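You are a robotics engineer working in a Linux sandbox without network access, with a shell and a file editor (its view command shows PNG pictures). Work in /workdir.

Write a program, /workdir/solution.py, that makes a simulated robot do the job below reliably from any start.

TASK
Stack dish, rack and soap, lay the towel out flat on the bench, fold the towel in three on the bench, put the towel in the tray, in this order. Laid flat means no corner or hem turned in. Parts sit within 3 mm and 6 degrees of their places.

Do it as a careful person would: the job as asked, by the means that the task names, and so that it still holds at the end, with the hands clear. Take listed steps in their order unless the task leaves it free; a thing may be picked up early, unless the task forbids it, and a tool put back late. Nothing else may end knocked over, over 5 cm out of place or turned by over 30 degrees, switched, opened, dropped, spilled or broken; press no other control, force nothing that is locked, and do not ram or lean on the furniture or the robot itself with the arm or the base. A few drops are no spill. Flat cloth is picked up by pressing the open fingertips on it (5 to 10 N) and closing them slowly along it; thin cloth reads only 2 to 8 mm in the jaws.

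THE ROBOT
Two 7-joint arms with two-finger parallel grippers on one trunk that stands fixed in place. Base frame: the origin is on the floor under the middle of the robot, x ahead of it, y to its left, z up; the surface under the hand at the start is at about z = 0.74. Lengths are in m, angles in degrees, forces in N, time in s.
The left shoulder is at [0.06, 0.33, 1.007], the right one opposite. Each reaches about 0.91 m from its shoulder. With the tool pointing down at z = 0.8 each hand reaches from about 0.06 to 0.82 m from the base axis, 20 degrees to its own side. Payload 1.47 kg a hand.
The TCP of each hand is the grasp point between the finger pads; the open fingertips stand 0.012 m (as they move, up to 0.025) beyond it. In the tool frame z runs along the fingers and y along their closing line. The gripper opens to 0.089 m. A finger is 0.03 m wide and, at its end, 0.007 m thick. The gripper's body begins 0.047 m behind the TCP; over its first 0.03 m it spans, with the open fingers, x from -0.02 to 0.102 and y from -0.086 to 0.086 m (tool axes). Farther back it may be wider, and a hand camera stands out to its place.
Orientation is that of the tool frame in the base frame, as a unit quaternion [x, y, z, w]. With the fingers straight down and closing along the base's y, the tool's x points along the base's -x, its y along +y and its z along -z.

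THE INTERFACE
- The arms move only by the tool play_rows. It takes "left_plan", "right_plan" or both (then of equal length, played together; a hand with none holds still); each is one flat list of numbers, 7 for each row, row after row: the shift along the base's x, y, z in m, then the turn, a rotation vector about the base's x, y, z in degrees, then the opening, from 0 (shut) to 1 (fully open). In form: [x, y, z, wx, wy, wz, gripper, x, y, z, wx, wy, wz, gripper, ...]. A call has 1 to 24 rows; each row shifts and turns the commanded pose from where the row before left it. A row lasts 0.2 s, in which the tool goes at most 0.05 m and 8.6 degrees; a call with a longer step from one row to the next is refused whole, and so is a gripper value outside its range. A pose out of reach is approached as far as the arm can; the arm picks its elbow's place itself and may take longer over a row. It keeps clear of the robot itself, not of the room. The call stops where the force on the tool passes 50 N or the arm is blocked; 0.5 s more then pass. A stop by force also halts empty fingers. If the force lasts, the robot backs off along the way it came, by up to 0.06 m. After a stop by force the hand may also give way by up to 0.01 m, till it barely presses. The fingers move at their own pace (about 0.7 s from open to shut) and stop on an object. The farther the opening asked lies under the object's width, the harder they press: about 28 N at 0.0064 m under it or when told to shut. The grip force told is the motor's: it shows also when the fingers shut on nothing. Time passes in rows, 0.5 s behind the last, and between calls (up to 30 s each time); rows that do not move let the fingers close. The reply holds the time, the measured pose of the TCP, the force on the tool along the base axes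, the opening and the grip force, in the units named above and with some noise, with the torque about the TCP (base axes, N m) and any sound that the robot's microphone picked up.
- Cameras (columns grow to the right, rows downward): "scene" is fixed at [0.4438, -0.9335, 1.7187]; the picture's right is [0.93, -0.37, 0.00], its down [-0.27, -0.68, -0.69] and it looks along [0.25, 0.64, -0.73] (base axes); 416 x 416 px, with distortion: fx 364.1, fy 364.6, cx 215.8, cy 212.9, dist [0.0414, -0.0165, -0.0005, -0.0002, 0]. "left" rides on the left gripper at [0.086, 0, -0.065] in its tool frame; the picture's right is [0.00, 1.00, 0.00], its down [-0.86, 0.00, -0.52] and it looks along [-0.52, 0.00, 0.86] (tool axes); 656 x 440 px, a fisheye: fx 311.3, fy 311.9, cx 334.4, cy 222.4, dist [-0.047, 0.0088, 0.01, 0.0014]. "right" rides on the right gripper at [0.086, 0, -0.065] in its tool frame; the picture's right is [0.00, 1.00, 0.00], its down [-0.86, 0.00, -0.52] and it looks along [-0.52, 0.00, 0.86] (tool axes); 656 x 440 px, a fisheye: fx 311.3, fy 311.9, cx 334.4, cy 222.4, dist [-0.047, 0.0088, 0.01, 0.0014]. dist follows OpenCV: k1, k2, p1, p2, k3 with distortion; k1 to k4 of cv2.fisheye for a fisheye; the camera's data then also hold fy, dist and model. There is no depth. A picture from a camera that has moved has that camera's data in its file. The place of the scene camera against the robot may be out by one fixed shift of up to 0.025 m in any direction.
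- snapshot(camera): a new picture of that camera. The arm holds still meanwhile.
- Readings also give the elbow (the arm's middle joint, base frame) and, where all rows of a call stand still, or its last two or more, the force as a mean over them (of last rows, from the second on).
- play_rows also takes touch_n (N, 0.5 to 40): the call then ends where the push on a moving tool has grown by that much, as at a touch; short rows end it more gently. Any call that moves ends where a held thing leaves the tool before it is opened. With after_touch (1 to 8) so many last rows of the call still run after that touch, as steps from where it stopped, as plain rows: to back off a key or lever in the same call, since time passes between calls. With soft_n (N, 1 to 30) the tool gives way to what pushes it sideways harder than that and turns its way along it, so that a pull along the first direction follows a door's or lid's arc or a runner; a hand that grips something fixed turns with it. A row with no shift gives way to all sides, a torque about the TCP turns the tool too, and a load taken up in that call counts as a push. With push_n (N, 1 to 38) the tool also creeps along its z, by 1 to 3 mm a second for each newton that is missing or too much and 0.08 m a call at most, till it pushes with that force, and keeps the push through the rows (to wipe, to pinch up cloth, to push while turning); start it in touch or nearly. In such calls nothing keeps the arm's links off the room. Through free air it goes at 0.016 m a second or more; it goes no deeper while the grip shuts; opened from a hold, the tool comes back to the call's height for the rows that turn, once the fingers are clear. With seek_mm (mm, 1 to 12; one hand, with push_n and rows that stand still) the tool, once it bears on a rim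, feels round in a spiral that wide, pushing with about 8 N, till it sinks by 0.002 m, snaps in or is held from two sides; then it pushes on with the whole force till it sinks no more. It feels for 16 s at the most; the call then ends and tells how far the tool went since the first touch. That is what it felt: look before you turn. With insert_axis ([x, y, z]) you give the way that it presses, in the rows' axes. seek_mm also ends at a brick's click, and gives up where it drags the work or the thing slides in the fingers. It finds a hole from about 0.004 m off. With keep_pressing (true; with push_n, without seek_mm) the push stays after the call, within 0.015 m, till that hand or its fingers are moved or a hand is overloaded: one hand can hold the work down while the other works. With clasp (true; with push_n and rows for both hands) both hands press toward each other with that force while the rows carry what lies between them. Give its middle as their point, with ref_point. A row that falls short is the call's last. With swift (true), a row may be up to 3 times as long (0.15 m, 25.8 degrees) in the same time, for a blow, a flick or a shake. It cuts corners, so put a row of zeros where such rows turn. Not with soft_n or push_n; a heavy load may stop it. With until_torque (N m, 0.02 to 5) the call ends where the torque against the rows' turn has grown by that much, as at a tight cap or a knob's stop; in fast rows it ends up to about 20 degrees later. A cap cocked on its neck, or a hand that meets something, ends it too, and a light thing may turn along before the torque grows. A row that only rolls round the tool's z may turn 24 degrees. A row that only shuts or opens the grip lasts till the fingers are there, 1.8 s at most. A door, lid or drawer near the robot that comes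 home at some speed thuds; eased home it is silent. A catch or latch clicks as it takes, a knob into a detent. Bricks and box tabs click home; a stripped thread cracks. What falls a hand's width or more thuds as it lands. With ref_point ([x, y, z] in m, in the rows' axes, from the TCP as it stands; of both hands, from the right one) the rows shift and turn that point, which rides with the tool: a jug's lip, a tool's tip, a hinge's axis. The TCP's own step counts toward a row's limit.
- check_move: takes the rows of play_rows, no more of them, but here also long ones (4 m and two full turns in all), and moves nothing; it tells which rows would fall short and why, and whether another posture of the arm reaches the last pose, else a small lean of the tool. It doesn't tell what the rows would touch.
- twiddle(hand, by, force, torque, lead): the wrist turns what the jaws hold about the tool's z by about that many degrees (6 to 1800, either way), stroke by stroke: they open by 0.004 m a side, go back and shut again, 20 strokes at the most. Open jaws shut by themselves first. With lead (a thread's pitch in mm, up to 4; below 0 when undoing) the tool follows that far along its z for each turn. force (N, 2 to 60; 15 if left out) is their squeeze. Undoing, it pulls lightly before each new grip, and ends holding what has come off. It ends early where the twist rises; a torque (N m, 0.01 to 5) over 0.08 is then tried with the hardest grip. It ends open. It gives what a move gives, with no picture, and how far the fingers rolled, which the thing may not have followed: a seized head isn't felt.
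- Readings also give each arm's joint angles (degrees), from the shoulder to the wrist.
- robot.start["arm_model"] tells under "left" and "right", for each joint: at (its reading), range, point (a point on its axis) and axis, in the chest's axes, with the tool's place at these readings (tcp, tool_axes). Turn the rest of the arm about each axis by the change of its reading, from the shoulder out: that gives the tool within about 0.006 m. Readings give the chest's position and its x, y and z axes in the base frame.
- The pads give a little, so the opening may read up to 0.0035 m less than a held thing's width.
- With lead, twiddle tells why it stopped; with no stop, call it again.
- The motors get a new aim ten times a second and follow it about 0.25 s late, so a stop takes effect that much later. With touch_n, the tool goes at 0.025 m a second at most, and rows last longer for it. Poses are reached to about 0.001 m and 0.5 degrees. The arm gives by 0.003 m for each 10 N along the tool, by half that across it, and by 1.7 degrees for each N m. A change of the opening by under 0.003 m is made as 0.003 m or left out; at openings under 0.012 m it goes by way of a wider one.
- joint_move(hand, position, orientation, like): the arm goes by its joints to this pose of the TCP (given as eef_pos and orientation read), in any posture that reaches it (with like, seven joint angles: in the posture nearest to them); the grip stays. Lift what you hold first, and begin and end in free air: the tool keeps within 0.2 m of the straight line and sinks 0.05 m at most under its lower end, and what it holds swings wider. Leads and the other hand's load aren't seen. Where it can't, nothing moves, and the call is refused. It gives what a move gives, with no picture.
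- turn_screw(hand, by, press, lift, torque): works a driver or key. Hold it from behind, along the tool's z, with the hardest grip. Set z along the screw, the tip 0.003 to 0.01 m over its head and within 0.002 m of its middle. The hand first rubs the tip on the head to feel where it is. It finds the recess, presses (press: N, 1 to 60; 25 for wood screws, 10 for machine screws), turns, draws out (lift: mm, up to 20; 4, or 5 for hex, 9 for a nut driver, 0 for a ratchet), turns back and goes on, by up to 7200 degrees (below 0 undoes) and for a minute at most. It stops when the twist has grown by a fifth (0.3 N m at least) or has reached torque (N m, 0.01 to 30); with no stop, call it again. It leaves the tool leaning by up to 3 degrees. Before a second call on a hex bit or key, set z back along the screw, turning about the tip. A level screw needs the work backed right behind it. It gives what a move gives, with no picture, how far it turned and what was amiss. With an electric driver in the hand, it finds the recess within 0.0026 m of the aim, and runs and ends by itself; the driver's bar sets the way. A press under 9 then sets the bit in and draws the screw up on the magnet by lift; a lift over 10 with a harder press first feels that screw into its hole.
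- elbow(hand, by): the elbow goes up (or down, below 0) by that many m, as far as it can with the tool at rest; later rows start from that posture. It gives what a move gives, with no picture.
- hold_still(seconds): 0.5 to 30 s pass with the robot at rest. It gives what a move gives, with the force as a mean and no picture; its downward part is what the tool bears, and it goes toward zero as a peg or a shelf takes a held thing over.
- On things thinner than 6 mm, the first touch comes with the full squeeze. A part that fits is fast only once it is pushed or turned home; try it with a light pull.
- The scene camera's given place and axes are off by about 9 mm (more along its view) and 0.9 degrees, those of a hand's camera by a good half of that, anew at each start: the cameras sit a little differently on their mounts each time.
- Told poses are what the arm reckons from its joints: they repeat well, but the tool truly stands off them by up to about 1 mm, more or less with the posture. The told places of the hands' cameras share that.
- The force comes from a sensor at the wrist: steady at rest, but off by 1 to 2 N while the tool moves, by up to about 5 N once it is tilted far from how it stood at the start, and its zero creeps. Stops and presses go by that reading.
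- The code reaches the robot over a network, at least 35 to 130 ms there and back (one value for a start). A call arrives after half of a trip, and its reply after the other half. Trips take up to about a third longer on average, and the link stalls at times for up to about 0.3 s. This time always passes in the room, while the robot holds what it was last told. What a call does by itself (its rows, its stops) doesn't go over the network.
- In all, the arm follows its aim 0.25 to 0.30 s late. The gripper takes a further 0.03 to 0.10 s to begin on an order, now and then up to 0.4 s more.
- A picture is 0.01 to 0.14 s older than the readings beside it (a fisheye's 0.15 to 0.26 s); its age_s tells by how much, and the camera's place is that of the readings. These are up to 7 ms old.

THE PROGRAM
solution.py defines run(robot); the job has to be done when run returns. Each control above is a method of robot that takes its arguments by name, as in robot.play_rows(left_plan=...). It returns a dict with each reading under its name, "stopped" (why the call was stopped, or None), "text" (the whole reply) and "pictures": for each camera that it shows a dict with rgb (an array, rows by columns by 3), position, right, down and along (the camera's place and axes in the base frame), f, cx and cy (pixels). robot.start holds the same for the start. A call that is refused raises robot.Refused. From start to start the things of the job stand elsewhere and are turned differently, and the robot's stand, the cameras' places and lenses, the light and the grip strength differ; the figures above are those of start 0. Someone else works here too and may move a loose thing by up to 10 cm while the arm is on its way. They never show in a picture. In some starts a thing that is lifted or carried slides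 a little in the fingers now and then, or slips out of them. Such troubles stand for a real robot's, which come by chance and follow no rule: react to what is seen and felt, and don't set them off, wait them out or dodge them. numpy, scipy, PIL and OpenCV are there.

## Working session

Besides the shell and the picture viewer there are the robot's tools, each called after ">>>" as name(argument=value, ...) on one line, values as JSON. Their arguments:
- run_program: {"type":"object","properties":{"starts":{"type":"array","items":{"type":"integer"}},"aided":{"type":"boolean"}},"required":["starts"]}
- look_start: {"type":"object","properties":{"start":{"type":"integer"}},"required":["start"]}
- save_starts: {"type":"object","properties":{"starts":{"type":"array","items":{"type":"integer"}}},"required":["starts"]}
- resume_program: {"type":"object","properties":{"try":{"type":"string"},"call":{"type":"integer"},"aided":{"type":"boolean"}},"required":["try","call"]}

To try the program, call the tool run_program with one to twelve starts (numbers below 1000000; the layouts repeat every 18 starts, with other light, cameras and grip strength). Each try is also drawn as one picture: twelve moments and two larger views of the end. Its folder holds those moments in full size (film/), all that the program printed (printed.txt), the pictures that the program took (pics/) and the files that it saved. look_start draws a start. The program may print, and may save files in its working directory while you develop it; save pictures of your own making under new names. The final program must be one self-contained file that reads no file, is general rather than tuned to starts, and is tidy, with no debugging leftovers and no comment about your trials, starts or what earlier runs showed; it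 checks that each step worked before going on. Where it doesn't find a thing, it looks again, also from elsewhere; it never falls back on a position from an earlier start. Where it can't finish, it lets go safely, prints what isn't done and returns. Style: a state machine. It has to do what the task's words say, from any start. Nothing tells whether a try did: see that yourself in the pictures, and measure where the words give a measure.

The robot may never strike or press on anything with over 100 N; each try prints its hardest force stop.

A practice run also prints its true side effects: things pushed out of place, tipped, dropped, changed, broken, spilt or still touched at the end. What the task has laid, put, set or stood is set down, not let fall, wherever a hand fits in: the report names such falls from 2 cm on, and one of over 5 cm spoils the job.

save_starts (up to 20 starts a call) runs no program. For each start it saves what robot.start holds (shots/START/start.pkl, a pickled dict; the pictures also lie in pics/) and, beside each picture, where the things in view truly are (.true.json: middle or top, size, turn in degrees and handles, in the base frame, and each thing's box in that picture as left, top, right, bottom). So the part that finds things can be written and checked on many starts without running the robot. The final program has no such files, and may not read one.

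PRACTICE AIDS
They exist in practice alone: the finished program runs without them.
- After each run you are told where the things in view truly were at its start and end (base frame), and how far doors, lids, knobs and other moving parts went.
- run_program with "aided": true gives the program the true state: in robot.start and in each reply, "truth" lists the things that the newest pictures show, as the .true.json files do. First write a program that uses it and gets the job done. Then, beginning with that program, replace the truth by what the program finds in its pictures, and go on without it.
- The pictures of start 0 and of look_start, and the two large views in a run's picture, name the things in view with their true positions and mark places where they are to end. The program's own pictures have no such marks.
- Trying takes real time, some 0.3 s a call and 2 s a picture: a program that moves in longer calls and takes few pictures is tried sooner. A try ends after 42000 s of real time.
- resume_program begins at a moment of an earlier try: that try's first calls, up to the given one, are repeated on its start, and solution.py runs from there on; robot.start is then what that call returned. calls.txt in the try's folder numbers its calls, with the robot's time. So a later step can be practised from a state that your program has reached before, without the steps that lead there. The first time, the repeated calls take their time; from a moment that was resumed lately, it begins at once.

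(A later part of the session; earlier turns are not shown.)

```bash
cd /workdir; cat src/f_cloth.py src/g_open.py
```

```text
# ---------------------------------------------------------------- the towel in pictures

TOWEL_SIZE = np.array([0.40, 0.30])
CLOTH_Z = BENCH_Z + 0.005


class Tip:
    """A place where the towel's outline comes to a point: where it points, and how wide it opens in degrees."""

    def __init__(self, p, out, spread):
        self.p, self.out, self.spread = p, out, spread


class Sheet:
    """The towel's outline on the bench, as one or more pictures show it."""

    def __init__(self, views, middle, half, z=CLOTH_Z):
        self.grid = grid = Grid(middle, half, z, 0.002)
        found = np.array([view.classes(grid.points) for view in views])
        self.seen = (found != UNSEEN).any(0)
        pink = ndimage.binary_closing(self.seen & np.isin(found, (PINK, UNSEEN)).all(0), iterations=2)
        blobs = grid.blobs(ndimage.binary_opening(pink, iterations=2), 0.0008)
        if not blobs:
            raise Trouble("the towel is not in sight")
        self.mask = ndimage.binary_fill_holes(np.any(blobs, axis=0))
        self.area = self.mask.sum() * grid.pitch ** 2
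        self.box = grid.box(self.mask)
        self.whole = ndimage.binary_erosion(self.seen, iterations=3)[self.mask].all()

    def tips(self, radius=0.05):
        reach = int(radius / self.grid.pitch)
        offsets = np.stack(np.meshgrid(*[np.arange(-reach, reach + 1)] * 2), -1)
        disk = (length(offsets) <= reach) / (length(offsets) <= reach).sum()
        cover, known, *pull = (cv2.filter2D(image.astype(np.float32), -1, kernel, borderType=cv2.BORDER_CONSTANT)
                               for image, kernel in ((self.mask, disk), (self.seen, disk), (self.mask, disk * offsets[..., 0]),
                                                     (self.mask, disk * offsets[..., 1])))
        inside = ndimage.binary_erosion(self.seen, iterations=6)
        found = []
        for contour in cv2.findContours(self.mask.astype(np.uint8), cv2.RETR_EXTERNAL, cv2.CHAIN_APPROX_NONE)[0]:
            x, y = contour[:, 0].T
            share = cover[y, x] + (1 - known[y, x]) / 2
            for k in np.argsort(share):
                p = self.grid.place([x[k], y[k]])
                lowest = share[k] <= np.take(share, np.arange(k - reach // 2, k + reach // 2 + 1), mode="wrap").min()
                if share[k] < 0.42 and lowest and inside[y[k], x[k]] and all(length(p - tip.p) > 0.03 for tip in found):
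                    found.append(Tip(p, -unit([pull[0][y[k], x[k]], pull[1][y[k], x[k]]]), 360 * float(cover[y[k], x[k]])))
        return found

    def missing(self, xy):
        """How far these points are from the cloth."""
        return self.grid.read(ndimage.distance_transform_edt(~self.mask) * self.grid.pitch, xy)

    def frame(self, angle):
        """The least rectangle round the outline, its first axis near this bearing."""
        turn = wrap(self.box.angle - angle, 90)
        swapped = abs(wrap(self.box.angle - angle, 180)) > 45
        return Patch(self.box.middle, angle + turn, self.box.size[::-1] if swapped else self.box.size)

    def fills(self, frame, size, tolerance, share, blunt):
        """Whether the outline is a full rectangle of this size."""
        return bool((np.abs(frame.size - size) < tolerance).all() and self.area > share * frame.size.prod()
                    and self.missing(frame.corners()).max() < blunt)

    def hem(self, angle, end):
        """The short hem at the near (-1) or the far (1) end, as a patch with no length, if it lies clear."""
        best = (np.inf, None)
        for left, right in itertools.permutations(self.tips(), 2):
            hem = Patch((left.p + right.p) / 2, bearing(left.p - right.p) - 90, (0.0, length(left.p - right.p)))
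            askew = max(abs(wrap(bearing(hem.axes @ tip.out * [end, side]) - 45)) + abs(tip.spread - 90) / 2
                        for tip, side in ((left, 1), (right, -1)))
            if abs(wrap(hem.angle - angle)) < 40 and abs(hem.size[1] - TOWEL_SIZE[1] + 0.01) < 0.03 and askew < min(best[0], 30):
                best = (askew, hem)
        return best[1]


def hanging_length(view, holder):
    """How far the towel hangs down from the fingertips that hold it."""
    sideways = at(across(unit((holder - view.camera()[0])[:2])), 0.0)
    drop, aside = np.meshgrid(np.arange(0.1, 0.52, 0.003), np.arange(-0.16, 0.16, 0.003), indexing="ij")
    pink = view.classes(holder + aside[..., None] * sideways - drop[..., None] * [0.0, 0.0, 1.0]) == PINK
    pink = ndimage.binary_opening(pink, iterations=1)
    return float(drop[pink].max()) if pink.any() else 0.0


# ---------------------------------------------------------------- room on the bench

class Worktop:
    """What stands on the bench, and where the towel and the hands have room."""

    def __init__(self, rig, low, tall):
        self.rig, self.low, self.tall = rig, low, tall
        self.grid = Grid(rig.bench.middle, 0.9, BENCH_Z, 0.005)
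        points = self.grid.points
        self.to_tall = np.min([patch.gap(points) for patch in tall], axis=0)
        self.to_any = np.min([patch.gap(points) for patch in low] + [self.to_tall, -rig.bench.gap(points)], axis=0)

    def gap(self, xy):
        """The room that cloth has at these places."""
        return self.grid.read(self.to_any, xy)

    def tall_gap(self, xy):
        return self.grid.read(self.to_tall, xy)

    def site(self, cloth, hands, aloft=(), turns=range(-90, 91, 5), facing=0.0):
        """The frame in which a step has most room, as a patch with no size.

        In that frame, `cloth` has points where the towel lies, `aloft` where it or a hand passes low over the
        bench, and `hands` has (hand, point, height, greatest lean, the frame's axis to lean along or None).
        """
        rig, best = self.rig, (-np.inf, None)
        steps = np.meshgrid(np.arange(-0.45, 0.1, 0.01), np.arange(-0.3, 0.301, 0.01))
        spots = rig.bench.place(np.stack(steps, -1).reshape(-1, 2))
        for turn in turns:
            axes = Patch((0, 0), facing + turn, (0, 0)).axes
            room = self.gap(spots[:, None] + np.asarray(cloth) @ axes).min(1)
            for point in aloft:
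                room = np.minimum(room, self.tall_gap(spots + np.asarray(point) @ axes))
            spare = np.inf
            for hand, point, height, most, along in hands:
                xy = spots + np.asarray(point) @ axes
                out = xy - rig.arm[hand].shoulder[:2]
                out = unit(out if along is None else np.outer(out @ axes[along], axes[along]))
                leans = np.linspace(0.0, most, 3)[:, None, None] * out
                spare = np.minimum(spare, rig.spare(hand, at(xy, BENCH_Z + height), leans).max(0))
            score = (np.minimum(room, 0.02) + 0.15 * np.minimum(room, 0.06) + 3 * np.minimum(spare, 0.0)
                     + 0.15 * np.minimum(spare, 0.08) - 0.0002 * abs(turn))
            if score.max() > best[0]:
                k = score.argmax()
                best = (score[k], Patch(spots[k], facing + turn, (0, 0)))
                best[1].room, best[1].spare = room[k], spare[k]
        return best[1]


# ---------------------------------------------------------------- holding the towel

TIP_INSET, TIP_OPENING = 0.035, 0.075
HEM_INSET, HEM_DRIFT, HEM_OPENING = 0.02, 0.025, 0.05
HANG_HEIGHT = 0.52
TALL_TOP = BENCH_Z + 0.075


class Hands:
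    """Pinches, carries and lets go of cloth."""

    def __init__(self, rig, eyes, top):
        self.rig, self.eyes, self.top = rig, eyes, top
        self.flip = dict.fromkeys(HANDS, 0.0)
        reaches = [(h, (u, 0.125 * SIDE[h]), *rest) for h in HANDS
                   for u, *rest in ((0.16, 0.0, 30, None), (0.23, 0.37, 65, None), (-0.23, 0.4, 65, None),
                                    (-0.18, 0.0, 32, 1), (0.06, 0.0, 15, 1))]
        self.site = top.site(Patch((0, 0), 0, TOWEL_SIZE).outline(4), reaches)
        self.middle = self.site.place([-0.03, 0.0])

    def holding(self):
        return [h for h in HANDS if self.rig.grip[h] == 0 and self.rig.opening(h) > 0.0015]

    def apart(self):
        return length(self.rig.pose("left").tips() - self.rig.pose("right").tips())

    def overlook(self, target, angle=0.0, z=CLOTH_Z):
        """The whole outline from above, with the hands clear."""
        rig = self.rig
        self.eyes.park("right")
        for yaw, height in ((angle - 90, 0.44), (angle - 90, 0.5), (angle, 0.5), (angle + 90, 0.5)):
            view = self.eyes.look_over("left", target, height, wrap(yaw - rig.arm["left"].azimuth(target)), 16)
            try:
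                sheet = Sheet([view], rig.bench.place([-0.15, 0.0]), 0.6, z)
            except Trouble:
                target = self.middle
                continue
            if sheet.whole:
                break
            target = sheet.box.middle
        else:
            raise Trouble("the towel does not show as a whole")
        return sheet

    def fits(self, hand, grasp, opening):
        """Whether the arm reaches a grasp, and the fingers and the gripper's body have room there."""
        fingers = grasp.p + np.array([(x, y * (opening / 2 + 0.008), 0.02) for x in (-0.015, 0.015) for y in (-1, 1)]) @ grasp.axes.T
        body = grasp.p + np.array([(x, y, -0.047) for x in (-0.02, 0.04, 0.102) for y in (-0.086, 0.0, 0.086)]) @ grasp.axes.T
        return (self.top.gap(fingers).min() > 0.003 and self.rig.spare(hand, grasp.tips(), grasp.lean) > -0.006
                and ((self.top.tall_gap(body) > 0.015) | (body[:, 2] > TALL_TOP)).all())

    def grasp(self, hand, xy, yaw, opening, most=25.0):
        """The pose that sets the open fingertips on the cloth at xy; it leans only about their closing line."""
        pose = self.rig.reaching(hand, xy, 0.008, yaw, heading(yaw), most)
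        return pose.backed(tip_reach(opening) - SHUT_TIP).raised(0.015 * np.sin(np.radians(length(pose.lean))))

    def tip_grasp(self, hand, tip):
        """The grasp across a tip, with the camera outside it if that can be; or None."""
        xy, rig = tip.p - TIP_INSET * tip.out, self.rig
        for flip in (0.0, 180.0):
            yaw = rig.easy_yaw(hand, xy, bearing(tip.out) + flip, 360.0)
            grasp = self.grasp(hand, xy, yaw, TIP_OPENING)
            if abs(yaw - rig.arm[hand].azimuth(xy)) < 158 and self.fits(hand, grasp, TIP_OPENING):
                return grasp
        return None

    def pinch(self, grasps, opening, drift=(0.0, 0.0), force=7.0):
        """Presses the open fingertips on the cloth and shuts them slowly; tells whether all of them caught it."""
        rig, share = self.rig, opening / FULL_OPENING
        rig.follow({h: grasp.backed(0.025) for h, grasp in grasps.items()}, step=0.02, grips=dict.fromkeys(grasps, share), settle=1)
        rig.follow(grasps, step=0.005, touch_n=4)
        rows = [np.r_[np.zeros(6), share]] * 4 + [np.r_[np.divide(drift, 8), np.zeros(4), share * k / 8] for k in range(7, -1, -1)]
        rig.play(dict.fromkeys(grasps, rows + [np.zeros(7)]), push_n=force)
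        rig.follow({h: rig.pose(h).raised(0.02) for h in grasps}, step=0.01)
        return set(grasps) <= set(self.holding())

    def take_tip(self, hand, tip, cost):
        """Pinches the tip that has the least cost, once two looks agree on it."""
        rig, height, misses = self.rig, 0.13, 0
        for _ in range(7):
            grasp = self.tip_grasp(hand, tip)
            if grasp is None:
                raise Trouble("the towel's tip is out of reach")
            self.eyes.rise(hand, grasp.p[2] + height)
            rig.go(hand, grasp.raised(height), [grasp], grip=TIP_OPENING / FULL_OPENING, settle=2)
            tips = [t for t in Sheet([self.eyes.look(hand)], tip.p, 0.25).tips() if self.tip_grasp(hand, t)]
            if not tips:
                raise Trouble("no tip of the towel shows")
            before, tip = tip, min(tips, key=lambda t: cost(t, tip))
            if height < 0.1 and length(tip.p - before.p) < 0.015:
                grasp = self.tip_grasp(hand, tip)
                self.flip[hand] = 0.0 if heading(grasp.yaw) @ tip.out > 0 else 180.0
                if self.pinch({hand: grasp}, TIP_OPENING):
                    return
                misses += 1
                if misses == 2:
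                    break
            height = 0.065 if length(tip.p - before.p) < 0.08 or height > 0.1 else 0.13
            cost = nearness
        raise Trouble("the towel's tip was not caught")

    def held_at(self, hand, xy, height, out, way=None):
        """The pose that holds the pinched tip this high over xy, pointing along the bearing `out` as far as may be."""
        rest = self.rig.arm[hand].azimuth(xy)
        now = self.rig.pose(hand).yaw
        yaw = np.clip(now + wrap(out - self.flip[hand] - now), rest - 140, rest + 140)
        return self.rig.reaching(hand, xy, height, yaw, way)

    def carry(self, paths, step=0.03, **options):
        """Moves hands that hold the cloth, and sees that they still do."""
        stopped = self.rig.follow(paths, step=step, **options)
        if not set(paths) <= set(self.holding()):
            raise Trouble("the towel has slipped out")
        return stopped

    def let_go(self, hands, opening=0.04, drift=(0.0, 0.0)):
        rig = self.rig
        rig.play(dict.fromkeys(hands, [np.r_[np.divide(drift, 4), np.zeros(4), opening / FULL_OPENING * k / 4] for k in range(1, 5)]))
        rig.follow({h: rig.pose(h).raised(0.08) for h in hands}, step=0.02)

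    def sink(self, hands):
        """Lowers the hands that hold the towel till it lies in the middle of the bench."""
        paths = {}
        for hand in hands:
            pose, xy = self.rig.pose(hand), self.site.place([-0.03, 0.09 * SIDE[hand] * (len(hands) - 1)])
            height = max(pose.tips()[2] - BENCH_Z, 0.1)
            paths[hand] = [self.rig.reaching(hand, xy, h, pose.yaw) for h in (height, 0.03)]
        self.rig.follow(paths, step=0.03, gentle=True)

    def put_down(self):
        """After trouble: lays down what is still held, and opens both hands clear of it."""
        if self.holding():
            self.sink(self.holding())
        shut = [h for h in HANDS if self.rig.grip[h] < 0.2]
        if shut:
            self.let_go(shut)


def nearness(tip, before):
    return length(tip.p - before.p)


# ---------------------------------------------------------------- opening the towel

class Opener:
    """Gets from a heap to two neighbouring corners, by way of the corners that hang lowest."""

    def __init__(self, hands):
        self.hands, self.rig, self.eyes, self.top = hands, hands.rig, hands.eyes, hands.top
        self.holder = self.drop = self.peak = None
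        self.trails = {h: self.trail_site(h) for h in HANDS}
        ends = [(h, (u, 0.22 * SIDE[h]), height, 60, 0) for h in HANDS for u, height in ((0.0, 0.1), (0.25, 0.3))]
        self.across = self.top.site([(0.07, 0.17), (0.07, -0.17), (0.27, 0.1), (0.27, -0.1)],
                                    ends + [(h, (0.18, -0.07 * SIDE[h]), 0.0, 22, 0) for h in HANDS],
                                    aloft=[(0.0, 0.25), (0.1, 0.23), (0.2, 0.22), (0.0, -0.25), (0.2, -0.22)])

    def trail_site(self, hand):
        """Where this hand trails the towel toward its own side, so that the other can take the trailing tip."""
        cloth = [(-0.02, 0.0), (0.08, 0.09), (0.08, -0.09), (0.22, 0.12), (0.22, -0.12)]
        hands = [(hand, (0.0, 0.0), HANG_HEIGHT, 60, None), (hand, (0.29, 0.0), 0.1, 40, None),
                 (OTHER[hand], (0.02, 0.0), 0.0, 0, None), (OTHER[hand], (0.12, 0.0), 0.0, 0, None)]
        return self.top.site(cloth, hands, aloft=[(0.32, 0.08), (0.32, -0.08), (-0.06, 0.06), (-0.06, -0.06)],
                             turns=range(-70, 71, 10), facing=90 * SIDE[hand])

    def take_heap(self, sheet):
        """Pinches the heap where it comes to a point."""
        choices = [(abs(tip.spread - 80) / 30 - 15 * min(self.top.gap([tip.p])[0], 0.08) + length(grasp.lean) / 10
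                    + abs(grasp.yaw - self.rig.arm[hand].azimuth(tip.p) - 60 * SIDE[hand]) / 200, hand, tip)
                   for tip in sheet.tips() for hand in HANDS for grasp in [self.hands.tip_grasp(hand, tip)] if grasp]
        if not choices:
            raise Trouble("the towel shows no tip within reach")
        _, self.holder, tip = min(choices, key=lambda choice: choice[0])
        if self.holder == "right":
            self.eyes.park("left")
        self.hands.take_tip(self.holder, tip, nearness)

    def hang(self):
        """Lifts the towel till it hangs free, and measures it with the other hand's camera."""
        rig, hand, site = self.rig, self.holder, self.trails[self.holder]
        looker, plans = OTHER[hand], []
        for swing, distance, lean in itertools.product((50, 70, 30, 90), (0.27, 0.23), (35, 25)):
            way = heading(rig.arm[looker].azimuth(site.middle) - SIDE[looker] * swing)
            plans.append(([Pose(at(site.middle - distance * way, BENCH_Z + 0.26), bearing(way) + 90 * SIDE[looker], lean * way)],))
        pose = rig.pick(looker, plans)[0][0]
        self.eyes.rise(looker, BENCH_Z + 0.15)
        rig.go(looker, pose, grip=1.0)
        path = [self.hands.held_at(hand, site.place([u, 0.0]), height, site.angle) for u, height in ((0.13, 0.38), (0.0, HANG_HEIGHT))]
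        self.hands.carry({hand: [rig.pose(hand).raised(0.04)] + path}, gentle=True, settle=4)
        self.drop = max(hanging_length(self.eyes.look(looker), rig.pose(hand).tips()), 0.22)

    def trail(self):
        """Lays the lowest tip on the bench, and pinches it with the other hand."""
        hand, site = self.holder, self.trails[self.holder]
        path = [self.hands.held_at(hand, site.place([u, 0.0]), self.drop + dz, site.angle) for u, dz in ((0.0, 0.02), (0.29, -0.16))]
        self.hands.carry({hand: path}, gentle=True)
        guess = Tip(site.place([0.04, 0.0]), -site.axes[0], 90.0)
        self.hands.take_tip(OTHER[hand], guess, lambda tip, _: site.local(tip.p)[0] + 0.0005 * tip.spread)
        self.holder = OTHER[hand]

    def hand_over(self):
        """The hand that held the towel first lays its part down and lets go."""
        old = OTHER[self.holder]
        site = self.trails[old]
        self.hands.carry({old: self.hands.held_at(old, site.place([0.25, 0.0]), 0.04, site.angle)})
        self.hands.let_go([old])

    def diagonal_poses(self, u, width, height):
        """Poses that hold the diagonal; the hands lean inward, so that their cameras face the cloth."""
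        site, poses = self.across, {}
        for hand in HANDS:
            pose = self.hands.held_at(hand, site.place([u, SIDE[hand] * width / 2]), height, site.angle + SIDE[hand] * 90, site.axes[0])
            lean = pose.lean - SIDE[hand] * site.axes[1] * max(30 - length(pose.lean), 0.0)
            poses[hand] = Pose(pose.tips(), pose.yaw, lean).backed(SHUT_TIP)
        return poses

    def trail_peaks(self):
        """Draws the diagonal between the hands straight, and lays the two corners that hang from it on the bench."""
        hands = self.hands
        poses = self.diagonal_poses(0.22, min(hands.apart(), 0.35), 0.34)
        hands.carry({h: [self.rig.pose(h).raised(0.03), poses[h]] for h in HANDS}, gentle=True, settle=2)
        hands.carry(self.diagonal_poses(0.22, 0.415, 0.34), step=0.004, touch_n=3)
        steps = [self.diagonal_poses(u, hands.apart(), height) for u, height in ((0.25, 0.29), (0.0, 0.11))]
        hands.carry({h: [poses[h] for poses in steps] for h in HANDS}, gentle=True, settle=2)

    def take_peak(self):
        """Keeps the hand that is nearer to the better of these corners, and pinches that corner with the other."""
        hands, site = self.hands, self.across
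        sheet = Sheet([self.eyes.look(h) for h in HANDS], site.place([0.15, 0.0]), 0.3)
        choices = []
        for tip in sheet.tips():
            u, v = site.local(tip.p)
            taker = "right" if v > 0 else "left"
            if u > 0.12 and abs(v) < 0.16 and hands.tip_grasp(taker, tip):
                choices.append((abs(tip.spread - 90) / 20 + abs(abs(v) - 0.07) / 0.03 - u / 0.03, taker, tip))
        if not choices:
            raise Trouble("no corner trails clearly")
        _, self.holder, tip = min(choices, key=lambda choice: choice[0])
        side = SIDE[self.holder]
        hands.carry({self.holder: hands.held_at(self.holder, site.place([0.04, side * 0.14]), 0.04, site.angle + side * 90)})
        hands.let_go([self.holder])
        hands.take_tip(self.holder, tip, nearness)
```

```bash
cd /workdir; cat src/h_fold.py dev/f1.py dev/x_common.py dev/h.py dev/mk.sh; cat src/d_eyes.py
```

```text
# ---------------------------------------------------------------- laying and folding

class Folder:
    """Lays the towel flat by a short hem, and folds it."""

    def __init__(self, hands):
        self.hands, self.rig, self.eyes, self.top, self.site = hands, hands.rig, hands.eyes, hands.top, hands.site

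    def spread(self):
        """Lifts two pinched corners and draws the cloth between them taut; tells how far apart they then are."""
        hands = self.hands
        poses = self.corner_poses(-0.1, min(hands.apart(), 0.19), 0.43)
        hands.carry({h: [self.rig.pose(h).raised(0.03), poses[h]] for h in HANDS}, gentle=True, settle=2)
        hands.carry(self.corner_poses(-0.1, 0.3, 0.43), step=0.004, touch_n=3)
        return hands.apart()

    def corner_poses(self, u, width, height):
        site = self.site
        return {h: self.hands.held_at(h, site.place([u, SIDE[h] * width / 2]), height, site.angle + SIDE[h] * 45) for h in HANDS}

    def lay_away(self):
        """Lays the towel out behind its two held corners, which lead away from the robot."""
        width = self.hands.apart() - 0.008
        steps = [self.corner_poses(u, width, height) for u, height in ((-0.25, 0.43), (-0.235, 0.36), (0.11, 0.055), (0.165, 0.007))]
        self.hands.carry({h: [poses[h] for poses in steps] for h in HANDS}, gentle=True)
        self.hands.let_go(HANDS, 0.06)

    def hem_grasps(self, hem, end, most=35.0):
        """Grasps at both corners of a hem that close across it; or None."""
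        rig = self.rig
        spots = {h: hem.place([-end * HEM_INSET, SIDE[h] * (hem.size[1] / 2 - 0.025)]) for h in HANDS}
        rest = {h: rig.arm[h].azimuth(spots[h]) for h in HANDS}
        for yaw in sorted((hem.angle - 90, hem.angle + 90), key=lambda yaw: abs(yaw + 25 - np.mean(list(rest.values())))):
            grasps = {h: self.hands.grasp(h, spots[h], yaw, HEM_OPENING, most) for h in HANDS}
            if all(abs(yaw - rest[h]) < 158 and self.hands.fits(h, grasps[h], HEM_OPENING) for h in HANDS):
                return grasps
        return None

    def take_hem(self, hem, end):
        """Pinches both corners of a hem, after a look whether they still lie there."""
        rig, grasps = self.rig, self.hem_grasps(hem, end)
        if grasps is None:
            raise Trouble("the hem is out of reach")
        for hand in HANDS:
            rig.go(hand, grasps[hand].raised(0.07), [grasps[hand]], grip=1.0, settle=2)
        for hand in HANDS:
            corner = hem.place([0.0, SIDE[hand] * hem.size[1] / 2])
            if all(length(tip.p - corner) > 0.018 for tip in Sheet([self.eyes.look(hand)], corner, 0.15).tips(0.03)):
                raise Trouble("the hem has been moved")
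        if not self.hands.pinch(grasps, HEM_OPENING, -end * HEM_DRIFT * hem.axes[0]):
            raise Trouble("the hem was not caught")

    def hem_path(self, frame, steps, way=None):
        """Paths for both hands through (distance along the frame, height), with the held hem across it."""
        width, paths = self.hands.apart(), {}
        for hand in HANDS:
            yaw = self.rig.pose(hand).yaw
            yaw += wrap(frame.angle + 90 - yaw, 180)
            paths[hand] = [self.rig.reaching(hand, frame.place([u, SIDE[hand] * width / 2]), height, yaw, way if height < 0.1 else None)
                           for u, height in steps]
        return paths

    def lay_back(self):
        """Lifts the towel by its near hem, so that the far corners fall open, and lays it out toward the robot."""
        site = self.site
        self.hands.carry(self.hem_path(site, ((-0.1, 0.12), (0.12, 0.33), (0.235, 0.42)), site.axes[1]), gentle=True, settle=4)
        self.hands.carry(self.hem_path(site, ((0.225, 0.35), (-0.1, 0.05), (-0.155, 0.006)), site.axes[1]), gentle=True)
        self.hands.let_go(HANDS, HEM_OPENING, -HEM_DRIFT * site.axes[0])

    def pull_needed(self, frame):
        """How far the flat towel must be drawn toward the robot for its far hem to be in reach; or None."""
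        for most, pull in itertools.product((12.0, 30.0), np.arange(0.0, 0.15, 0.01)):
            rest = Patch(frame.place([TOWEL_SIZE[0] / 6 - pull, 0.0]), frame.angle, frame.size * [2 / 3, 1])
            hem = Patch(rest.place([rest.size[0] / 2 + 0.01, 0.0]), frame.angle, (0.0, frame.size[1]))
            if self.top.gap(rest.outline()).min() > 0.008 and self.hem_grasps(hem, 1, most):
                return pull
        return None

    def fold(self, frame, end, travel, rest, pull=0.0):
        """Turns the hem at one end of the frame over toward the other end, and sets it down `rest` high."""
        hem = Patch(frame.place([end * frame.size[0] / 2, 0.0]), frame.angle, (0.0, frame.size[1]))
        self.take_hem(hem, end)
        start = end * (pull - HEM_INSET - HEM_DRIFT)
        if pull:
            self.hands.carry(self.hem_path(hem, [(start, 0.02)], hem.axes[1]), step=0.02, gentle=True)
        arc = ((0.05, 0.028), (0.275, 0.073), (0.5, 0.088), (0.75, 0.073), (0.95, rest + 0.02), (1.0, rest))
        self.hands.carry(self.hem_path(hem, [(start - end * share * travel, height) for share, height in arc], hem.axes[1]), step=0.025)
        self.hands.let_go(HANDS, 0.031)


# ---------------------------------------------------------------- into the tray

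PACKET_OPENING = 0.07


class Carrier:
    """Takes the folded towel by one end and lays it in the tray."""

    def __init__(self, hands):
        self.hands, self.rig, self.eyes = hands, hands.rig, hands.eyes
        self.hand = self.lead = None

    def lay_path(self, hand, tray, lead, yaw):
        """The poses that draw the hanging packet into the tray, the held end leading along the bearing `lead`."""
        turn = wrap(tray.angle - lead, 180)
        frame = Patch(tray.middle, lead + turn, tray.size)
        return [self.rig.reaching(hand, frame.place([u, 0.0]), height, yaw + turn)
                for u, height in ((-0.16, 0.32), (-0.145, 0.25), (0.07, 0.06), (0.105, 0.018))]

    def plans(self, packet, tray):
        """Ways to do it, the easiest first, as (hand, path, direction into the packet, lead)."""
        found = []
        for hand, out, lead, flip in itertools.product(HANDS, (packet.angle, packet.angle + 180), (tray.angle, tray.angle + 180), (90, -90)):
            arm, inward = self.rig.arm[hand], -heading(out)
            xy = packet.middle - (packet.size[0] / 2 - 0.024) * inward
            yaw = self.rig.easy_yaw(hand, xy, out + flip, 360.0)
            pitched = self.hands.grasp(hand, xy, yaw, PACKET_OPENING, 30.0)
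            grasp = Pose(pitched.p + [0.0, 0.0, 0.006], yaw, pitched.lean + 12 * inward)
            if self.hands.fits(hand, grasp, PACKET_OPENING):
                lifted = self.rig.reaching(hand, xy + 0.1 * inward, 0.31, yaw)
                laid = self.lay_path(hand, tray, lead, self.rig.easy_yaw(hand, tray.middle, lead + flip, 360.0))
                cost = (length(grasp.lean) + 3 * length(laid[-1].lean) + length(laid[0].lean) / 3 + abs(laid[0].yaw - yaw) / 6
                        + sum(abs(pose.yaw - arm.azimuth(pose.p)) for pose in (grasp, laid[0])) / 10)
                found.append((cost, hand, [grasp.raised(0.07), grasp, lifted] + laid, inward, lead))
        return [plan[1:] for plan in sorted(found, key=lambda plan: plan[0])]

    def take(self, packet, tray):
        """Pinches all three layers at one end, and lifts the packet over the tray."""
        rig = self.rig
        plan = next((plan for plan in self.plans(packet, tray) if rig.best_posture(plan[0], plan[1])[1] > SAFE_GAP), None)
        if plan is None:
            raise Trouble("no arm finds a way to the tray")
        hand, path, inward, self.lead = plan
        self.hand = hand
        self.eyes.park(OTHER[hand])
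        rig.go(hand, path[0], path[1:], grip=1.0, settle=2)
        if not self.hands.pinch({hand: path[1]}, PACKET_OPENING, 0.015 * inward, 8.0):
            raise Trouble("the folded towel was not caught")
        self.hands.carry({hand: path[2:4]}, step=0.025, gentle=True, settle=3)

    def lay(self, tray):
        rig, hand = self.rig, self.hand
        self.hands.carry({hand: self.lay_path(hand, tray, self.lead, rig.pose(hand).yaw)}, step=0.025, gentle=True)
        self.hands.let_go([hand], 0.05)
WATCH[:]=['towel']
trace(Hands,'overlook','take_tip','pinch','let_go','put_down')
trace(Opener,'take_heap','hang','trail','hand_over','trail_peaks','take_peak')
trace(Folder,'spread','lay_away','take_hem','lay_back','pull_needed','fold')
trace(Carrier,'take','lay')
def setup(robot):
    robot=Spy(robot); g=Rig(robot); eyes=Eyes(g); MOUNT.append(eyes.mount)
    V=[View(g,h,robot.start['pictures'][h],eyes.mount[h]) for h in HANDS]
    g.bench=find_bench(V); board=find_board(V,g.bench); tray=find_tray(V[1],g.bench)
    stack=Patch(board.middle,board.angle,(0.28,0.12))
    top=Worktop(g,[board,tray],[stack]+find_clutter(V,g.bench,[Patch(board.middle,board.angle,board.size+0.15),tray]))
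    H=Hands(g,eyes,top)
    return robot,g,eyes,H,Opener(H),Folder(H),Carrier(H),tray
def tell(name,s,a):
    f=s.frame(a); say('RESULT',name,f.size,'fill %.3f'%(s.area/f.size.prod()),'miss',s.missing(f.corners())); return f
@guarded
def run(robot):
    robot,g,eyes,H,O,F,C,tray=setup(robot); a=H.site.angle
    try:
        O.take_heap(H.overlook(H.middle))
        for k in range(4):
            O.hang(); say('DROP',O.drop)
            O.trail()
            if O.drop>0.41: break
            O.hand_over()
        O.trail_peaks(); O.take_peak()
        d=F.spread()
        if d>0.285: raise Trouble('long')
        F.lay_away()
        s=H.overlook(H.site.middle,a); f=tell('pass1',s,a); hem=s.hem(a,-1)
        if hem is None: raise Trouble('no hem')
        F.take_hem(hem,-1); F.lay_back()
        s=H.overlook(H.site.middle,a); f=tell('pass2',s,a)
        if not s.fills(f,TOWEL_SIZE,0.025,0.93,0.025): raise Trouble('not flat')
        pull=F.pull_needed(f)
        F.fold(f,-1,0.185,0.011,pull)
        s=H.overlook(f.place([0.067-pull,0]),f.angle); f=tell('fold1',s,f.angle)
        F.fold(f,1,f.size[0]-0.095,0.019)
        s=H.overlook(f.place([-0.067,0]),f.angle,BENCH_Z+0.015); f=tell('fold2',s,f.angle)
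        C.take(s.box,tray); eyes.look(C.hand); C.lay(tray)
        eyes.look_over(C.hand,tray.middle,0.36,0,16)
        print('done')
    except Trouble as e:
        print('trouble',e); H.put_down()

import time, pickle, traceback
T0=time.time(); LOG=[]; DBG=open('debug.txt','w'); TAG=['']
np.set_printoptions(precision=4,suppress=True,linewidth=200)
def say(*a): print(*a,file=DBG,flush=True)
def brief(t):
    if t['name']=='towel': return 'towel open %.2f top %.3f c %s'%(t['lies_open'],t['top_z'],t['own_corners'])
    return '%s %s y%s t%s'%(t['name'].split()[-1],t['centre'],t['yaw'],t['tilt'])
class Spy:
    def __init__(s,robot): s.r=robot; s.n=0; s.last=robot.start; s.truth=robot.start.get('truth')
    def __getattr__(s,k):
        f=getattr(s.r,k)
        if k in('start','Refused') or not callable(f): return f
        def call(**kw):
            s.n+=1
            try: l=f(**kw)
            except s.r.Refused as e: say('#',s.n,k,'REFUSED',e); raise
            if k=='snapshot':
                h=kw['camera']; s.truth=l.get('truth')
                if h!='scene':
                    LOG.append(dict(hand=h,tag=TAG[0],call=s.n,mount=MOUNT[0][h].copy() if MOUNT else None,now={a:b for a,b in s.last.items() if a not in('pictures','truth','arm_model')},picture={a:b for a,b in l['pictures'][h].items() if a!='rgb'},truth=l.get('truth')))
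                    pickle.dump(LOG,open('log.pkl','wb'))
                say('#',s.n,'LOOK',h,'[%d]'%(len(LOG)-1),*[brief(t) for t in l.get('truth',[]) if t['name'].split()[-1] in WATCH])
                return l
            s.last=l
            hands=[kw['hand']] if 'hand' in kw else [h for h in HANDS if h+'_plan' in kw] or HANDS
            for h in hands:
                say('#',s.n,'%s%s t%.1f'%(k[:5],len(kw.get(h+'_plan',[]))//7 or '',l['clock']),h[0],l[h+'_eef_pos'],'F',l[h+'_contact_force'],*(['T',l[h+'_wrist_torque']] if 'touch_n' in kw else []),'op',l[h+'_opening'],l[h+'_finger_force'],'q',' '.join('%d'%v for v in l[h+'_joint angles']),*['%s=%s'%(a,b) for a,b in kw.items() if a.endswith('_n')],l['stopped'] or '',*[x for x in l['text'].split('\n') if 'reach' in x or 'sound' in x or 'heard' in x])
            return l
        return call
MOUNT=[]; WATCH=['dish','rack','soap']
def show(v):
    if isinstance(v,Part): return '%s%s y%.1f t%.1f s%.2f'%(v.kind,v.p,v.yaw,v.tilt,v.support)
    if isinstance(v,Patch): return 'patch%s a%.1f %s'%(v.middle,v.angle,v.size)
    if isinstance(v,Pose): return 'pose%s y%.0f l%s'%(v.p,v.yaw,v.lean.round())
    if isinstance(v,(tuple,list)): return '('+', '.join(show(x) for x in v[:6])+')'
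    if isinstance(v,dict): return '{'+', '.join('%s:%s'%(k,show(x)) for k,x in v.items())+'}'
    if isinstance(v,View): return 'view'
    if isinstance(v,float): return '%.4f'%v
    if type(v).__name__=='Tip': return 'tip%s o%.0f s%.0f'%(v.p.round(3),bearing(v.out),v.spread)
    if type(v).__name__=='Sheet': return 'sheet %s area %.3f'%(show(v.box),v.area/0.12)
    if callable(v): return ''
    return str(v)[:150]
def trace(cls,*names):
    for n in names:
        def wrapf(f,n):
            def g(*a,**k):
                say('>',n,*[show(x) for x in a[1:]]); TAG[0]=n
                try: r=f(*a,**k)
                except Trouble as e: say('<',n,'TROUBLE',e); raise
                if r is not None: say('<',n,show(r))
                return r
            return g
        setattr(cls,n,wrapf(getattr(cls,n),n))
def guarded(f):
    def run(robot):
        try: f(robot)
        except Exception as e: say(traceback.format_exc()); print('CRASH',repr(e)[:150])
    return run
"""dev header: loads the sources and gives offline helpers"""
import glob,pickle,sys,time,json,os
for _f in sorted(glob.glob('/workdir/src/[a-y]_*.py')): exec(compile(open(_f).read(),_f,'exec'))
sys.path.insert(0,'/workdir/dev')
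from lay import truth
from mont import mont
np.set_printoptions(precision=3,suppress=True,linewidth=190)
class Fake:
    class Refused(Exception): pass
    def __init__(s,n): s.start=pickle.load(open(f'/workdir/shots/{n%18}/start.pkl','rb'))
def true_bench(n):
    b=truth(n%18)['bench']; return Patch(b['top'],wrap(b['yaw']+90,180),(0.8,1.2))
def true_patch(n,name):
    t=truth(n%18)[name]; return Patch(t['centre'],t['yaw'],t['size'][:2])
def load_run(run):
    """-> rig, list of (entry, picture)"""
    n=int(run.split('start')[1]); log=pickle.load(open(f'/workdir/runs/{run}/log.pkl','rb'))
    files=[f for f in sorted(glob.glob(f'/workdir/runs/{run}/pics/*.png')) if not os.path.basename(f).startswith('000') and 'scene' not in f]
    g=Rig(Fake(n)); g.bench=true_bench(n)
    for e,f in zip(log,files[-len(log):]): e['picture']['rgb']=cv2.imread(f)[...,::-1].copy(); e['file']=f
    return g,log
def view_of(g,e,mount):
    g.now=e['now']; return View(g,e['hand'],e['picture'],mount)
NAMES={'dish':'white soap dish','rack':'slatted soap rack','soap':'green soap','board':'small black work board'}
def tr(e,kind):
    return next((t for t in e['truth'] or [] if t['name']==NAMES.get(kind,kind)),None)
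def err(part,t):
    if part is None: return 'NONE'
    if t is None: return 'no truth s%.2f'%part.support
    d=(part.p-t['centre'])*1000
    return '(%.1f %.1f %.1f y%.1f t%.0f/%d s%.2f)'%(*d,wrap(part.yaw-t['yaw'],180),part.tilt,t['tilt'],part.support)
def draw(view,parts,scale=2,pad=25):
    im=cv2.resize(view.rgb[...,::-1].astype(np.uint8),None,fx=scale,fy=scale,interpolation=cv2.INTER_CUBIC); al=[]
    for p in parts:
        if p is None: continue
        px=(view.project(p.edges(view.camera()[0])[0])+0.5)*scale-0.5; al.append(px)
        for u in px: cv2.circle(im,tuple((u*4).astype(int)),4,(0,0,255),-1,cv2.LINE_AA,2)
    if al:
        al=np.vstack(al); lo=np.maximum(al.min(0)-pad,0).astype(int); hi=(al.max(0)+pad).astype(int); im=im[lo[1]:hi[1],lo[0]:hi[0]]
    return im
#!/bin/bash
# usage: mk.sh experiment.py  -> solution.py
cd /workdir; cat src/[a-y]_*.py dev/x_common.py $1 > solution.py; python3 -c "import ast;ast.parse(open('solution.py').read())"


# ---------------------------------------------------------------- looking

class Eyes:
    """Takes pictures with the hand cameras, from poses that the arms have room for."""

    def __init__(self, rig):
        self.rig = rig
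        self.mount = {h: np.zeros(6) for h in HANDS}

    def look(self, hand):
        picture = self.rig.robot.snapshot(camera=hand)["pictures"][hand]
        return View(self.rig, hand, picture, self.mount[hand])

    def rise(self, hand, z):
        """Takes a hand straight up to this height, if it is lower."""
        pose = self.rig.pose(hand)
        if pose.p[2] < z - 0.01:
            lifted = pose.raised(z - pose.p[2])
            self.rig.follow({hand: lifted})

    def look_over(self, hand, target, height, turn, lean):
        """A picture from above the target; the wrist is turned by about `turn` from the arm's own bearing."""
        rig, arm, plans = self.rig, self.rig.arm[hand], []
        out = arm.azimuth(target)
        for more, less, ahead in itertools.product((0, 25, -25, 50, -50, 90, -90), (0, 12), (0.0, -0.06, 0.06, -0.14)):
            yaw = out + turn + more
            pose = Pose((0, 0, 0), yaw, heading(yaw) * (lean - less))
            place = at(np.asarray(target)[:2] + ahead * heading(out), BENCH_Z + height) - pose.axes @ CAMERA_IN_TOOL
            plans.append((abs(more) / 40 + less / 15 + abs(ahead) / 0.04, [pose.moved_to(place)]))
        pose = rig.pick(hand, [plan[1:] for plan in sorted(plans, key=lambda plan: plan[0])], rig.joints(OTHER[hand]))[0][0]
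        self.rise(hand, min(pose.p[2], BENCH_Z + 0.13))
        rig.go(hand, pose, settle=2)
        return self.look(hand)

    def park(self, hand):
        """Puts a hand in front of its own shoulder, out of the other's way."""
        rig = self.rig
        plans = [([Pose(at(rig.arm[hand].shoulder[:2] + reach * heading(rig.bench.angle + SIDE[hand] * swing), BENCH_Z + 0.31),
                        rig.bench.angle)],) for swing, reach in itertools.product((0, -10, -20), (0.34, 0.40))]
        pose = rig.pick(hand, plans)[0][0]
        if length(rig.pose(hand).p - pose.p) > 0.02:
            self.rise(hand, BENCH_Z + 0.15)
            rig.go(hand, pose)
```

```bash
cd /workdir; cat src/b_vision.py; ls runs/021_start0 runs/021_start0/pics; cat runs/021_start0/debug.txt | tail -40
```

```text
# ---------------------------------------------------------------- pictures

UNSEEN, WOOD, PINK, GREEN, WHITE, GREY, DARK = range(7)
TINTS = {WOOD: (0.0, 0.0), PINK: (0.15, 0.38), GREEN: (-0.41, 0.02), GREY: (-0.21, 0.30)}
BENCH_SIZE = (0.8, 1.2)
TRAY_SIZE, TRAY_WALL, TRAY_TOP = (0.365, 0.215), 0.0075, BENCH_Z + 0.028


class View:
    """A hand camera's picture. Colours are taken relative to the bench's wood, which undoes any cast."""

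    def __init__(self, rig, hand, picture, mount):
        self.hand, self.picture, self.mount = hand, picture, mount
        self.rgb = np.asarray(picture["rgb"], np.float32)
        self.seen = self.unhidden(rig)
        logs = np.log(cv2.GaussianBlur(self.rgb, (0, 0), 1.0) + 4.0)
        colour = np.dstack([logs[..., 0] - logs[..., 1], logs[..., 2] - logs[..., 1], logs[..., 1]])
        warm = self.seen & (colour[..., 2] > 3.7) & (colour[..., 0] > 0.03) & (colour[..., 1] < -0.17)
        if warm.sum() < 2000:
            raise Trouble("the bench is not in the picture")
        self.colour = colour - np.median(colour[warm], axis=0)

    def camera(self, mount=None):
        """The camera's place and axes, with the correction (shift, turn) of its mount."""
        mount = self.mount if mount is None else mount
        axes = np.array([self.picture[k] for k in ("right", "down", "along")], float)
        return self.picture["position"] + mount[:3] @ axes, Rotation.from_rotvec(mount[3:]).as_matrix() @ axes

    def project(self, points, mount=None):
        place, axes = self.camera(mount)
        p, pic = (points - place) @ axes.T, self.picture
        off = np.maximum(np.hypot(p[..., 0], p[..., 1]), 1e-9)
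        angle = np.minimum(np.arctan2(off, p[..., 2]), 1.5)
        scale = angle * np.polyval(np.r_[pic["dist"][::-1], 1.0], angle ** 2) / off
        return np.stack([pic["cx"] + pic["f"] * scale * p[..., 0], pic["cy"] + pic["fy"] * scale * p[..., 1]], -1)

    def unhidden(self, rig):
        """The pixels inside the lens's circle that neither the own gripper nor the other arm covers."""
        seen = np.zeros(self.rgb.shape[:2], np.uint8)
        cv2.circle(seen, (int(self.picture["cx"]), int(self.picture["cy"])), int(1.0 * self.picture["f"]), 1, -1)
        tool, half = rig.pose(self.hand), rig.opening(self.hand) / 2
        tip = tip_reach(2 * half) + 0.001
        boxes = [((-0.017, 0.017), (half - 0.002, half + 0.011), (tip - 0.035, tip)),
                 ((-0.018, 0.018), (half - 0.002, half + 0.024), (tip - 0.065, tip - 0.035)),
                 ((-0.022, 0.022), (half * 0.6, half + 0.04), (-0.1, tip - 0.055)),
                 ((-0.04, 0.04), (0.0, 0.06), (-0.1, -0.052))]
        for box, side in itertools.product(boxes, (1, -1)):
            corners = np.array(list(itertools.product(*box))) * [1, side, 1]
            pairs = np.array([(a + b) / 2 for a, b in itertools.combinations_with_replacement(corners, 2)])
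            pixels = self.project(tool.p + pairs @ tool.axes.T)
            cv2.fillConvexPoly(seen, cv2.convexHull(pixels.astype(np.int32)), 0)
        other = OTHER[self.hand]
        shell = unit([p for p in itertools.product((-1, 0, 1), repeat=3) if any(p)])
        place, axes = self.camera()
        for ball, radius in zip(rig.arm[other].balls(rig.joints(other)), Arm.RADII + 0.012):
            if (ball - place) @ axes[2] > radius:
                cv2.fillConvexPoly(seen, cv2.convexHull(self.project(ball + radius * shell).astype(np.int32)), 0)
        return cv2.erode(seen, np.ones((7, 7), np.uint8), borderValue=0) > 0

    def sample(self, image, pixels):
        """The picture's values at pixels that are given in rows and columns."""
        return cv2.remap(image.astype(np.float32), pixels.astype(np.float32), None, cv2.INTER_LINEAR)

    def classes(self, points):
        """What is seen at these points of the room."""
        pixels = self.project(points)
        colour = self.sample(self.colour, pixels)
        nearest = np.argmin([length(colour[..., :2] - tint) for tint in TINTS.values()], axis=0)
        found = np.array(list(TINTS))[nearest]
        found[(found == GREY) & (colour[..., 2] > 0.14)] = WHITE
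        found[(found == GREY) & (colour[..., 2] < -0.5)] = DARK
        found[self.sample(self.seen, pixels) < 0.99] = UNSEEN
        return found


class Grid:
    """Points on a level plane, laid out like a picture's pixels."""

    def __init__(self, middle, half, z, pitch):
        self.pitch = pitch
        self.low = np.asarray(middle[:2], float) - half
        steps = np.arange(int(2 * half / pitch) + 1) * pitch
        self.points = at(self.low + np.stack(np.meshgrid(steps, steps), -1), z)

    def place(self, pixels):
        return self.low + np.asarray(pixels, float) * self.pitch

    def pixels(self, xy):
        return (np.asarray(xy)[..., :2] - self.low) / self.pitch

    def read(self, image, xy):
        pixels = self.pixels(xy)
        return ndimage.map_coordinates(image.astype(np.float32), [pixels[..., 1], pixels[..., 0]], order=1)

    def blobs(self, mask, least_area):
        """The connected parts of a mask, the largest first."""
        labels, count = ndimage.label(mask)
        areas = np.bincount(labels.ravel(), minlength=count + 1)[1:] * self.pitch ** 2
        return [labels == k + 1 for k in np.argsort(-areas) if areas[k] >= least_area]

    def box(self, mask):
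        """The least rectangle round a mask, its long axis first."""
        middle, size, angle = cv2.minAreaRect(np.argwhere(mask)[:, ::-1].astype(np.float32))
        if size[0] < size[1]:
            size, angle = size[::-1], angle + 90
        return Patch(self.place(middle), wrap(angle, 180), (np.array(size) + 1) * self.pitch)

    def match(self, evidence, size, angles, profile):
        """The rectangle of this size that fits the evidence best, and how well.

        The profile tells what the evidence counts for, by its distance outside the rectangle's edge.
        """
        reach = int((length(size) / 2 + max(profile)) / self.pitch) + 1
        offsets = np.stack(np.meshgrid(*[np.arange(-reach, reach + 1) * self.pitch] * 2), -1)

        def fit(angle):
            kernel = np.interp(Patch((0, 0), angle, size).gap(offsets), list(profile), list(profile.values()))
            score = cv2.filter2D(evidence.astype(np.float32), -1, kernel, borderType=cv2.BORDER_CONSTANT)
            _, top, _, where = cv2.minMaxLoc(score)
            return top * self.pitch ** 2, angle, where

        rough = max(map(fit, angles))[1]
        score, angle, where = max(map(fit, rough + (angles[1] - angles[0]) * np.linspace(-0.8, 0.8, 9)))
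        return Patch(self.place(where), angle, size), score


def find_bench(views):
    """The bench's top, its first axis pointing away from the robot."""
    grid = Grid((0.7, 0.0), 1.0, BENCH_Z, 0.006)
    evidence = 0.0
    for view in views:
        found = view.classes(grid.points)
        evidence = evidence + np.where(found == WOOD, 1.0, np.where(found == UNSEEN, 0.0, -0.5))
    return grid.match(evidence, BENCH_SIZE, np.arange(-45.0, 46.0, 3.0), {-0.004: 1, 0.004: -1, 0.06: -1, 0.064: 0})[0]


def find_tray(view, bench):
    """The tray, by the band of shade along its walls, or None."""
    grid = Grid(view.camera()[0], 0.6, BENCH_Z + 0.012, 0.004)
    wood = (view.classes(grid.points) == WOOD) & (bench.gap(grid.points) < 0.03)
    bright = view.sample(view.colour[..., 2], view.project(grid.points)) * wood
    around = cv2.GaussianBlur(bright, (0, 0), 7) / (cv2.GaussianBlur(wood.astype(np.float32), (0, 0), 7) + 1e-3)
    shade = np.clip((around - bright - 0.08) / 0.12, 0.0, 1.0) * wood
    tray, score = grid.match(shade, TRAY_SIZE, bench.angle + np.arange(-90.0, 90.0, 3.0),
                             {-0.04: 0, -0.03: -0.5, -0.02: 0, -0.006: 1, 0.008: 0})
    return tray if score > 0.0056 else None


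def find_clutter(views, bench, known):
    """Rectangles round whatever else stands on the bench."""
    grid = Grid(bench.middle, 0.7, BENCH_Z, 0.005)
    found = np.array([view.classes(grid.points) for view in views])
    strange = (found != UNSEEN).any(0) & ~np.isin(found, (WOOD, PINK)).any(0) & (bench.gap(grid.points) < -0.03)
    for patch in known:
        strange &= patch.gap(grid.points) > 0.03
    return [grid.box(blob) for blob in grid.blobs(ndimage.binary_opening(strange, iterations=2), 0.003)]
runs/021_start0:
calls.txt
debug.txt
film
film.png
log.pkl
pics
printed.txt
solution.py

runs/021_start0/pics:
000_left.json
000_left.png
000_right.json
000_right.png
000_scene.json
000_scene.png
006_left.json
006_left.png
010_right.json
010_right.png
012_right.json
012_right.png
024_left.json
024_left.png
029_left.json
029_left.png
032_left.json
032_left.png
046_right.json
046_right.png
050_right.json
050_right.png
053_right.json
053_right.png
063_left.json
063_left.png
064_right.json
064_right.png
# 30 play_4 t68.6 r [0.5387, -0.1935, 0.8051] F [0.0, 0.0, 0.0] op 0.0405 0.0 q 12 18 3 122 -1 39 107 
# 31 play_4 t70.0 r [0.5386, -0.1938, 0.8843] F [0.1, 0.2, -0.1] op 0.0405 0.0 q 12 10 3 118 0 50 106 
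> hang
# 32 play_12 t73.1 r [0.4426, -0.4241, 1.0007] F [-0.1, 0.2, -0.2] op 0.0888 0.2 q -1 -16 -23 130 19 67 -10 
# 33 play_13 t77.1 l [0.5454, -0.0356, 1.1085] F [0.3, 0.0, -0.4] op 0.0116 27.1 q 35 23 2 64 -1 85 123 
# 34 play_13 t81.1 l [0.5329, -0.163, 1.2788] F [0.1, -0.1, -0.8] op 0.0116 27.2 q 43 20 4 55 -2 64 137 
# 35 LOOK right [6] towel open 0.10 top 1.283 c [[0.627, -0.223, 0.869], [0.47, -0.201, 0.921], [0.539, -0.189, 1.238], [0.514, -0.295, 1.156]]
DROP 0.41200000000000025
> trail
# 36 play_17 t85.5 l [0.5447, 0.1164, 1.0165] F [0.2, -0.3, -0.3] op 0.0116 27.0 q 26 9 -3 96 0 72 113 
> take_tip right tip[ 0.545 -0.134] o-90 s90 
# 37 play_14 t89.0 r [0.545, -0.1001, 0.8946] F [0.0, -0.1, 0.0] op 0.0748 0.1 q 16 16 9 108 -3 55 118 
# 38 LOOK right [7] towel open 0.29 top 1.010 c [[0.626, -0.149, 0.747], [0.45, -0.046, 0.743], [0.529, 0.109, 0.968], [0.48, 0.012, 0.873]]
# 39 play_5 t90.8 r [0.6219, -0.1137, 0.8305] F [0.0, 0.2, -0.2] op 0.0748 0.0 q 14 34 8 93 -5 53 106 
# 40 LOOK right [8] towel open 0.29 top 1.010 c [[0.626, -0.149, 0.747], [0.45, -0.046, 0.743], [0.529, 0.109, 0.968], [0.48, 0.012, 0.872]]
> pinch {right:pose[ 0.6192 -0.1142  0.765 ] y-78 l[-0.  0.]} 0.0750
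# 41 play_4 t92.5 r [0.6189, -0.114, 0.7892] F [-0.1, 0.1, 0.3] op 0.0748 0.1 q 14 37 8 95 -6 47 102 
# 42 play_5 t94.1 r [0.6199, -0.1144, 0.7658] F [0.1, 0.0, 0.2] T [0.0, 0.01, -0.01] op 0.0748 0.0 q 14 39 7 95 -7 45 103 touch_n=4 
# 43 play_13 t108.3 r [0.6215, -0.113, 0.7668] F [0.9, 0.3, 6.4] op 0.0073 19.7 q 14 39 7 95 -6 44 103 push_n=7.0 
# 44 play_3 t109.5 r [0.6191, -0.1145, 0.7816] F [0.1, 0.4, -0.2] op 0.0073 19.4 q 14 38 7 95 -6 47 102 
< pinch True
> trail_peaks
# 45 play_17 t113.6 l [0.5764, 0.1514, 1.1023] F [0.2, -0.3, -0.4] op 0.0116 26.7 q 15 3 -8 96 30 72 100 
# 45 play_17 t113.6 r [0.6349, -0.2005, 1.1032] F [0.0, 0.5, -0.6] op 0.0073 18.8 q -3 14 9 80 18 76 83 
# 46 play_10 t116.3 l [0.5696, 0.19, 1.101] F [0.4, -1.9, -0.2] T [0.03, 0.02, -0.05] op 0.0116 26.9 q 13 1 -10 98 30 74 96 touch_n=3 
# 46 play_10 t116.3 r [0.6398, -0.238, 1.1035] F [-0.2, 1.6, -0.8] T [-0.01, 0.07, 0.02] op 0.0073 19.2 q -5 13 8 82 17 74 79 touch_n=3 
# 47 play_18 t120.5 l [0.3537, 0.1514, 0.8717] F [0.7, -2.1, -0.2] op 0.0116 26.9 q 21 -23 0 162 48 34 82 
# 47 play_18 t120.5 r [0.43, -0.2804, 0.871] F [-0.2, 2.1, -0.5] op 0.0073 19.4 q -10 -3 3 139 34 58 50 
> take_peak
# 48 LOOK left [9] towel open 0.23 top 0.881 c [[0.423, -0.3, 0.838], [0.498, -0.138, 0.747], [0.344, 0.12, 0.832], [0.338, 0.024, 0.745]]
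# 49 LOOK right [10] towel open 0.23 top 0.881 c [[0.423, -0.3, 0.838], [0.498, -0.138, 0.747], [0.344, 0.12, 0.832], [0.336, 0.024, 0.746]]
< take_peak TROUBLE no corner trails clearly
> put_down
# 50 play_13 t124.1 l [0.5441, 0.0736, 0.7951] F [0.1, -0.2, 0.7] op 0.0116 26.9 q 22 27 6 109 -4 42 131 
# 50 play_13 t124.1 r [0.5448, -0.1064, 0.7955] F [0.2, 0.3, 0.5] op 0.0067 18.7 q 10 26 14 113 -9 41 111 
> let_go (left, right)
# 51 play_4 t130.8 l [0.5438, 0.0738, 0.7951] F [0.2, -0.2, 0.0] op 0.0397 0.0 q 22 27 6 109 -4 42 131 
# 51 play_4 t130.8 r [0.5449, -0.1064, 0.7956] F [0.0, 0.0, 0.0] op 0.04 0.3 q 10 26 14 113 -9 41 111 
# 52 play_4 t132.2 l [0.5441, 0.0739, 0.8742] F [0.2, -0.2, -0.3] op 0.0397 0.0 q 22 20 6 106 -2 53 130 
# 52 play_4 t132.2 r [0.5447, -0.1074, 0.8748] F [0.0, 0.1, -0.1] op 0.04 0.1 q 10 18 15 109 -6 52 109 
```

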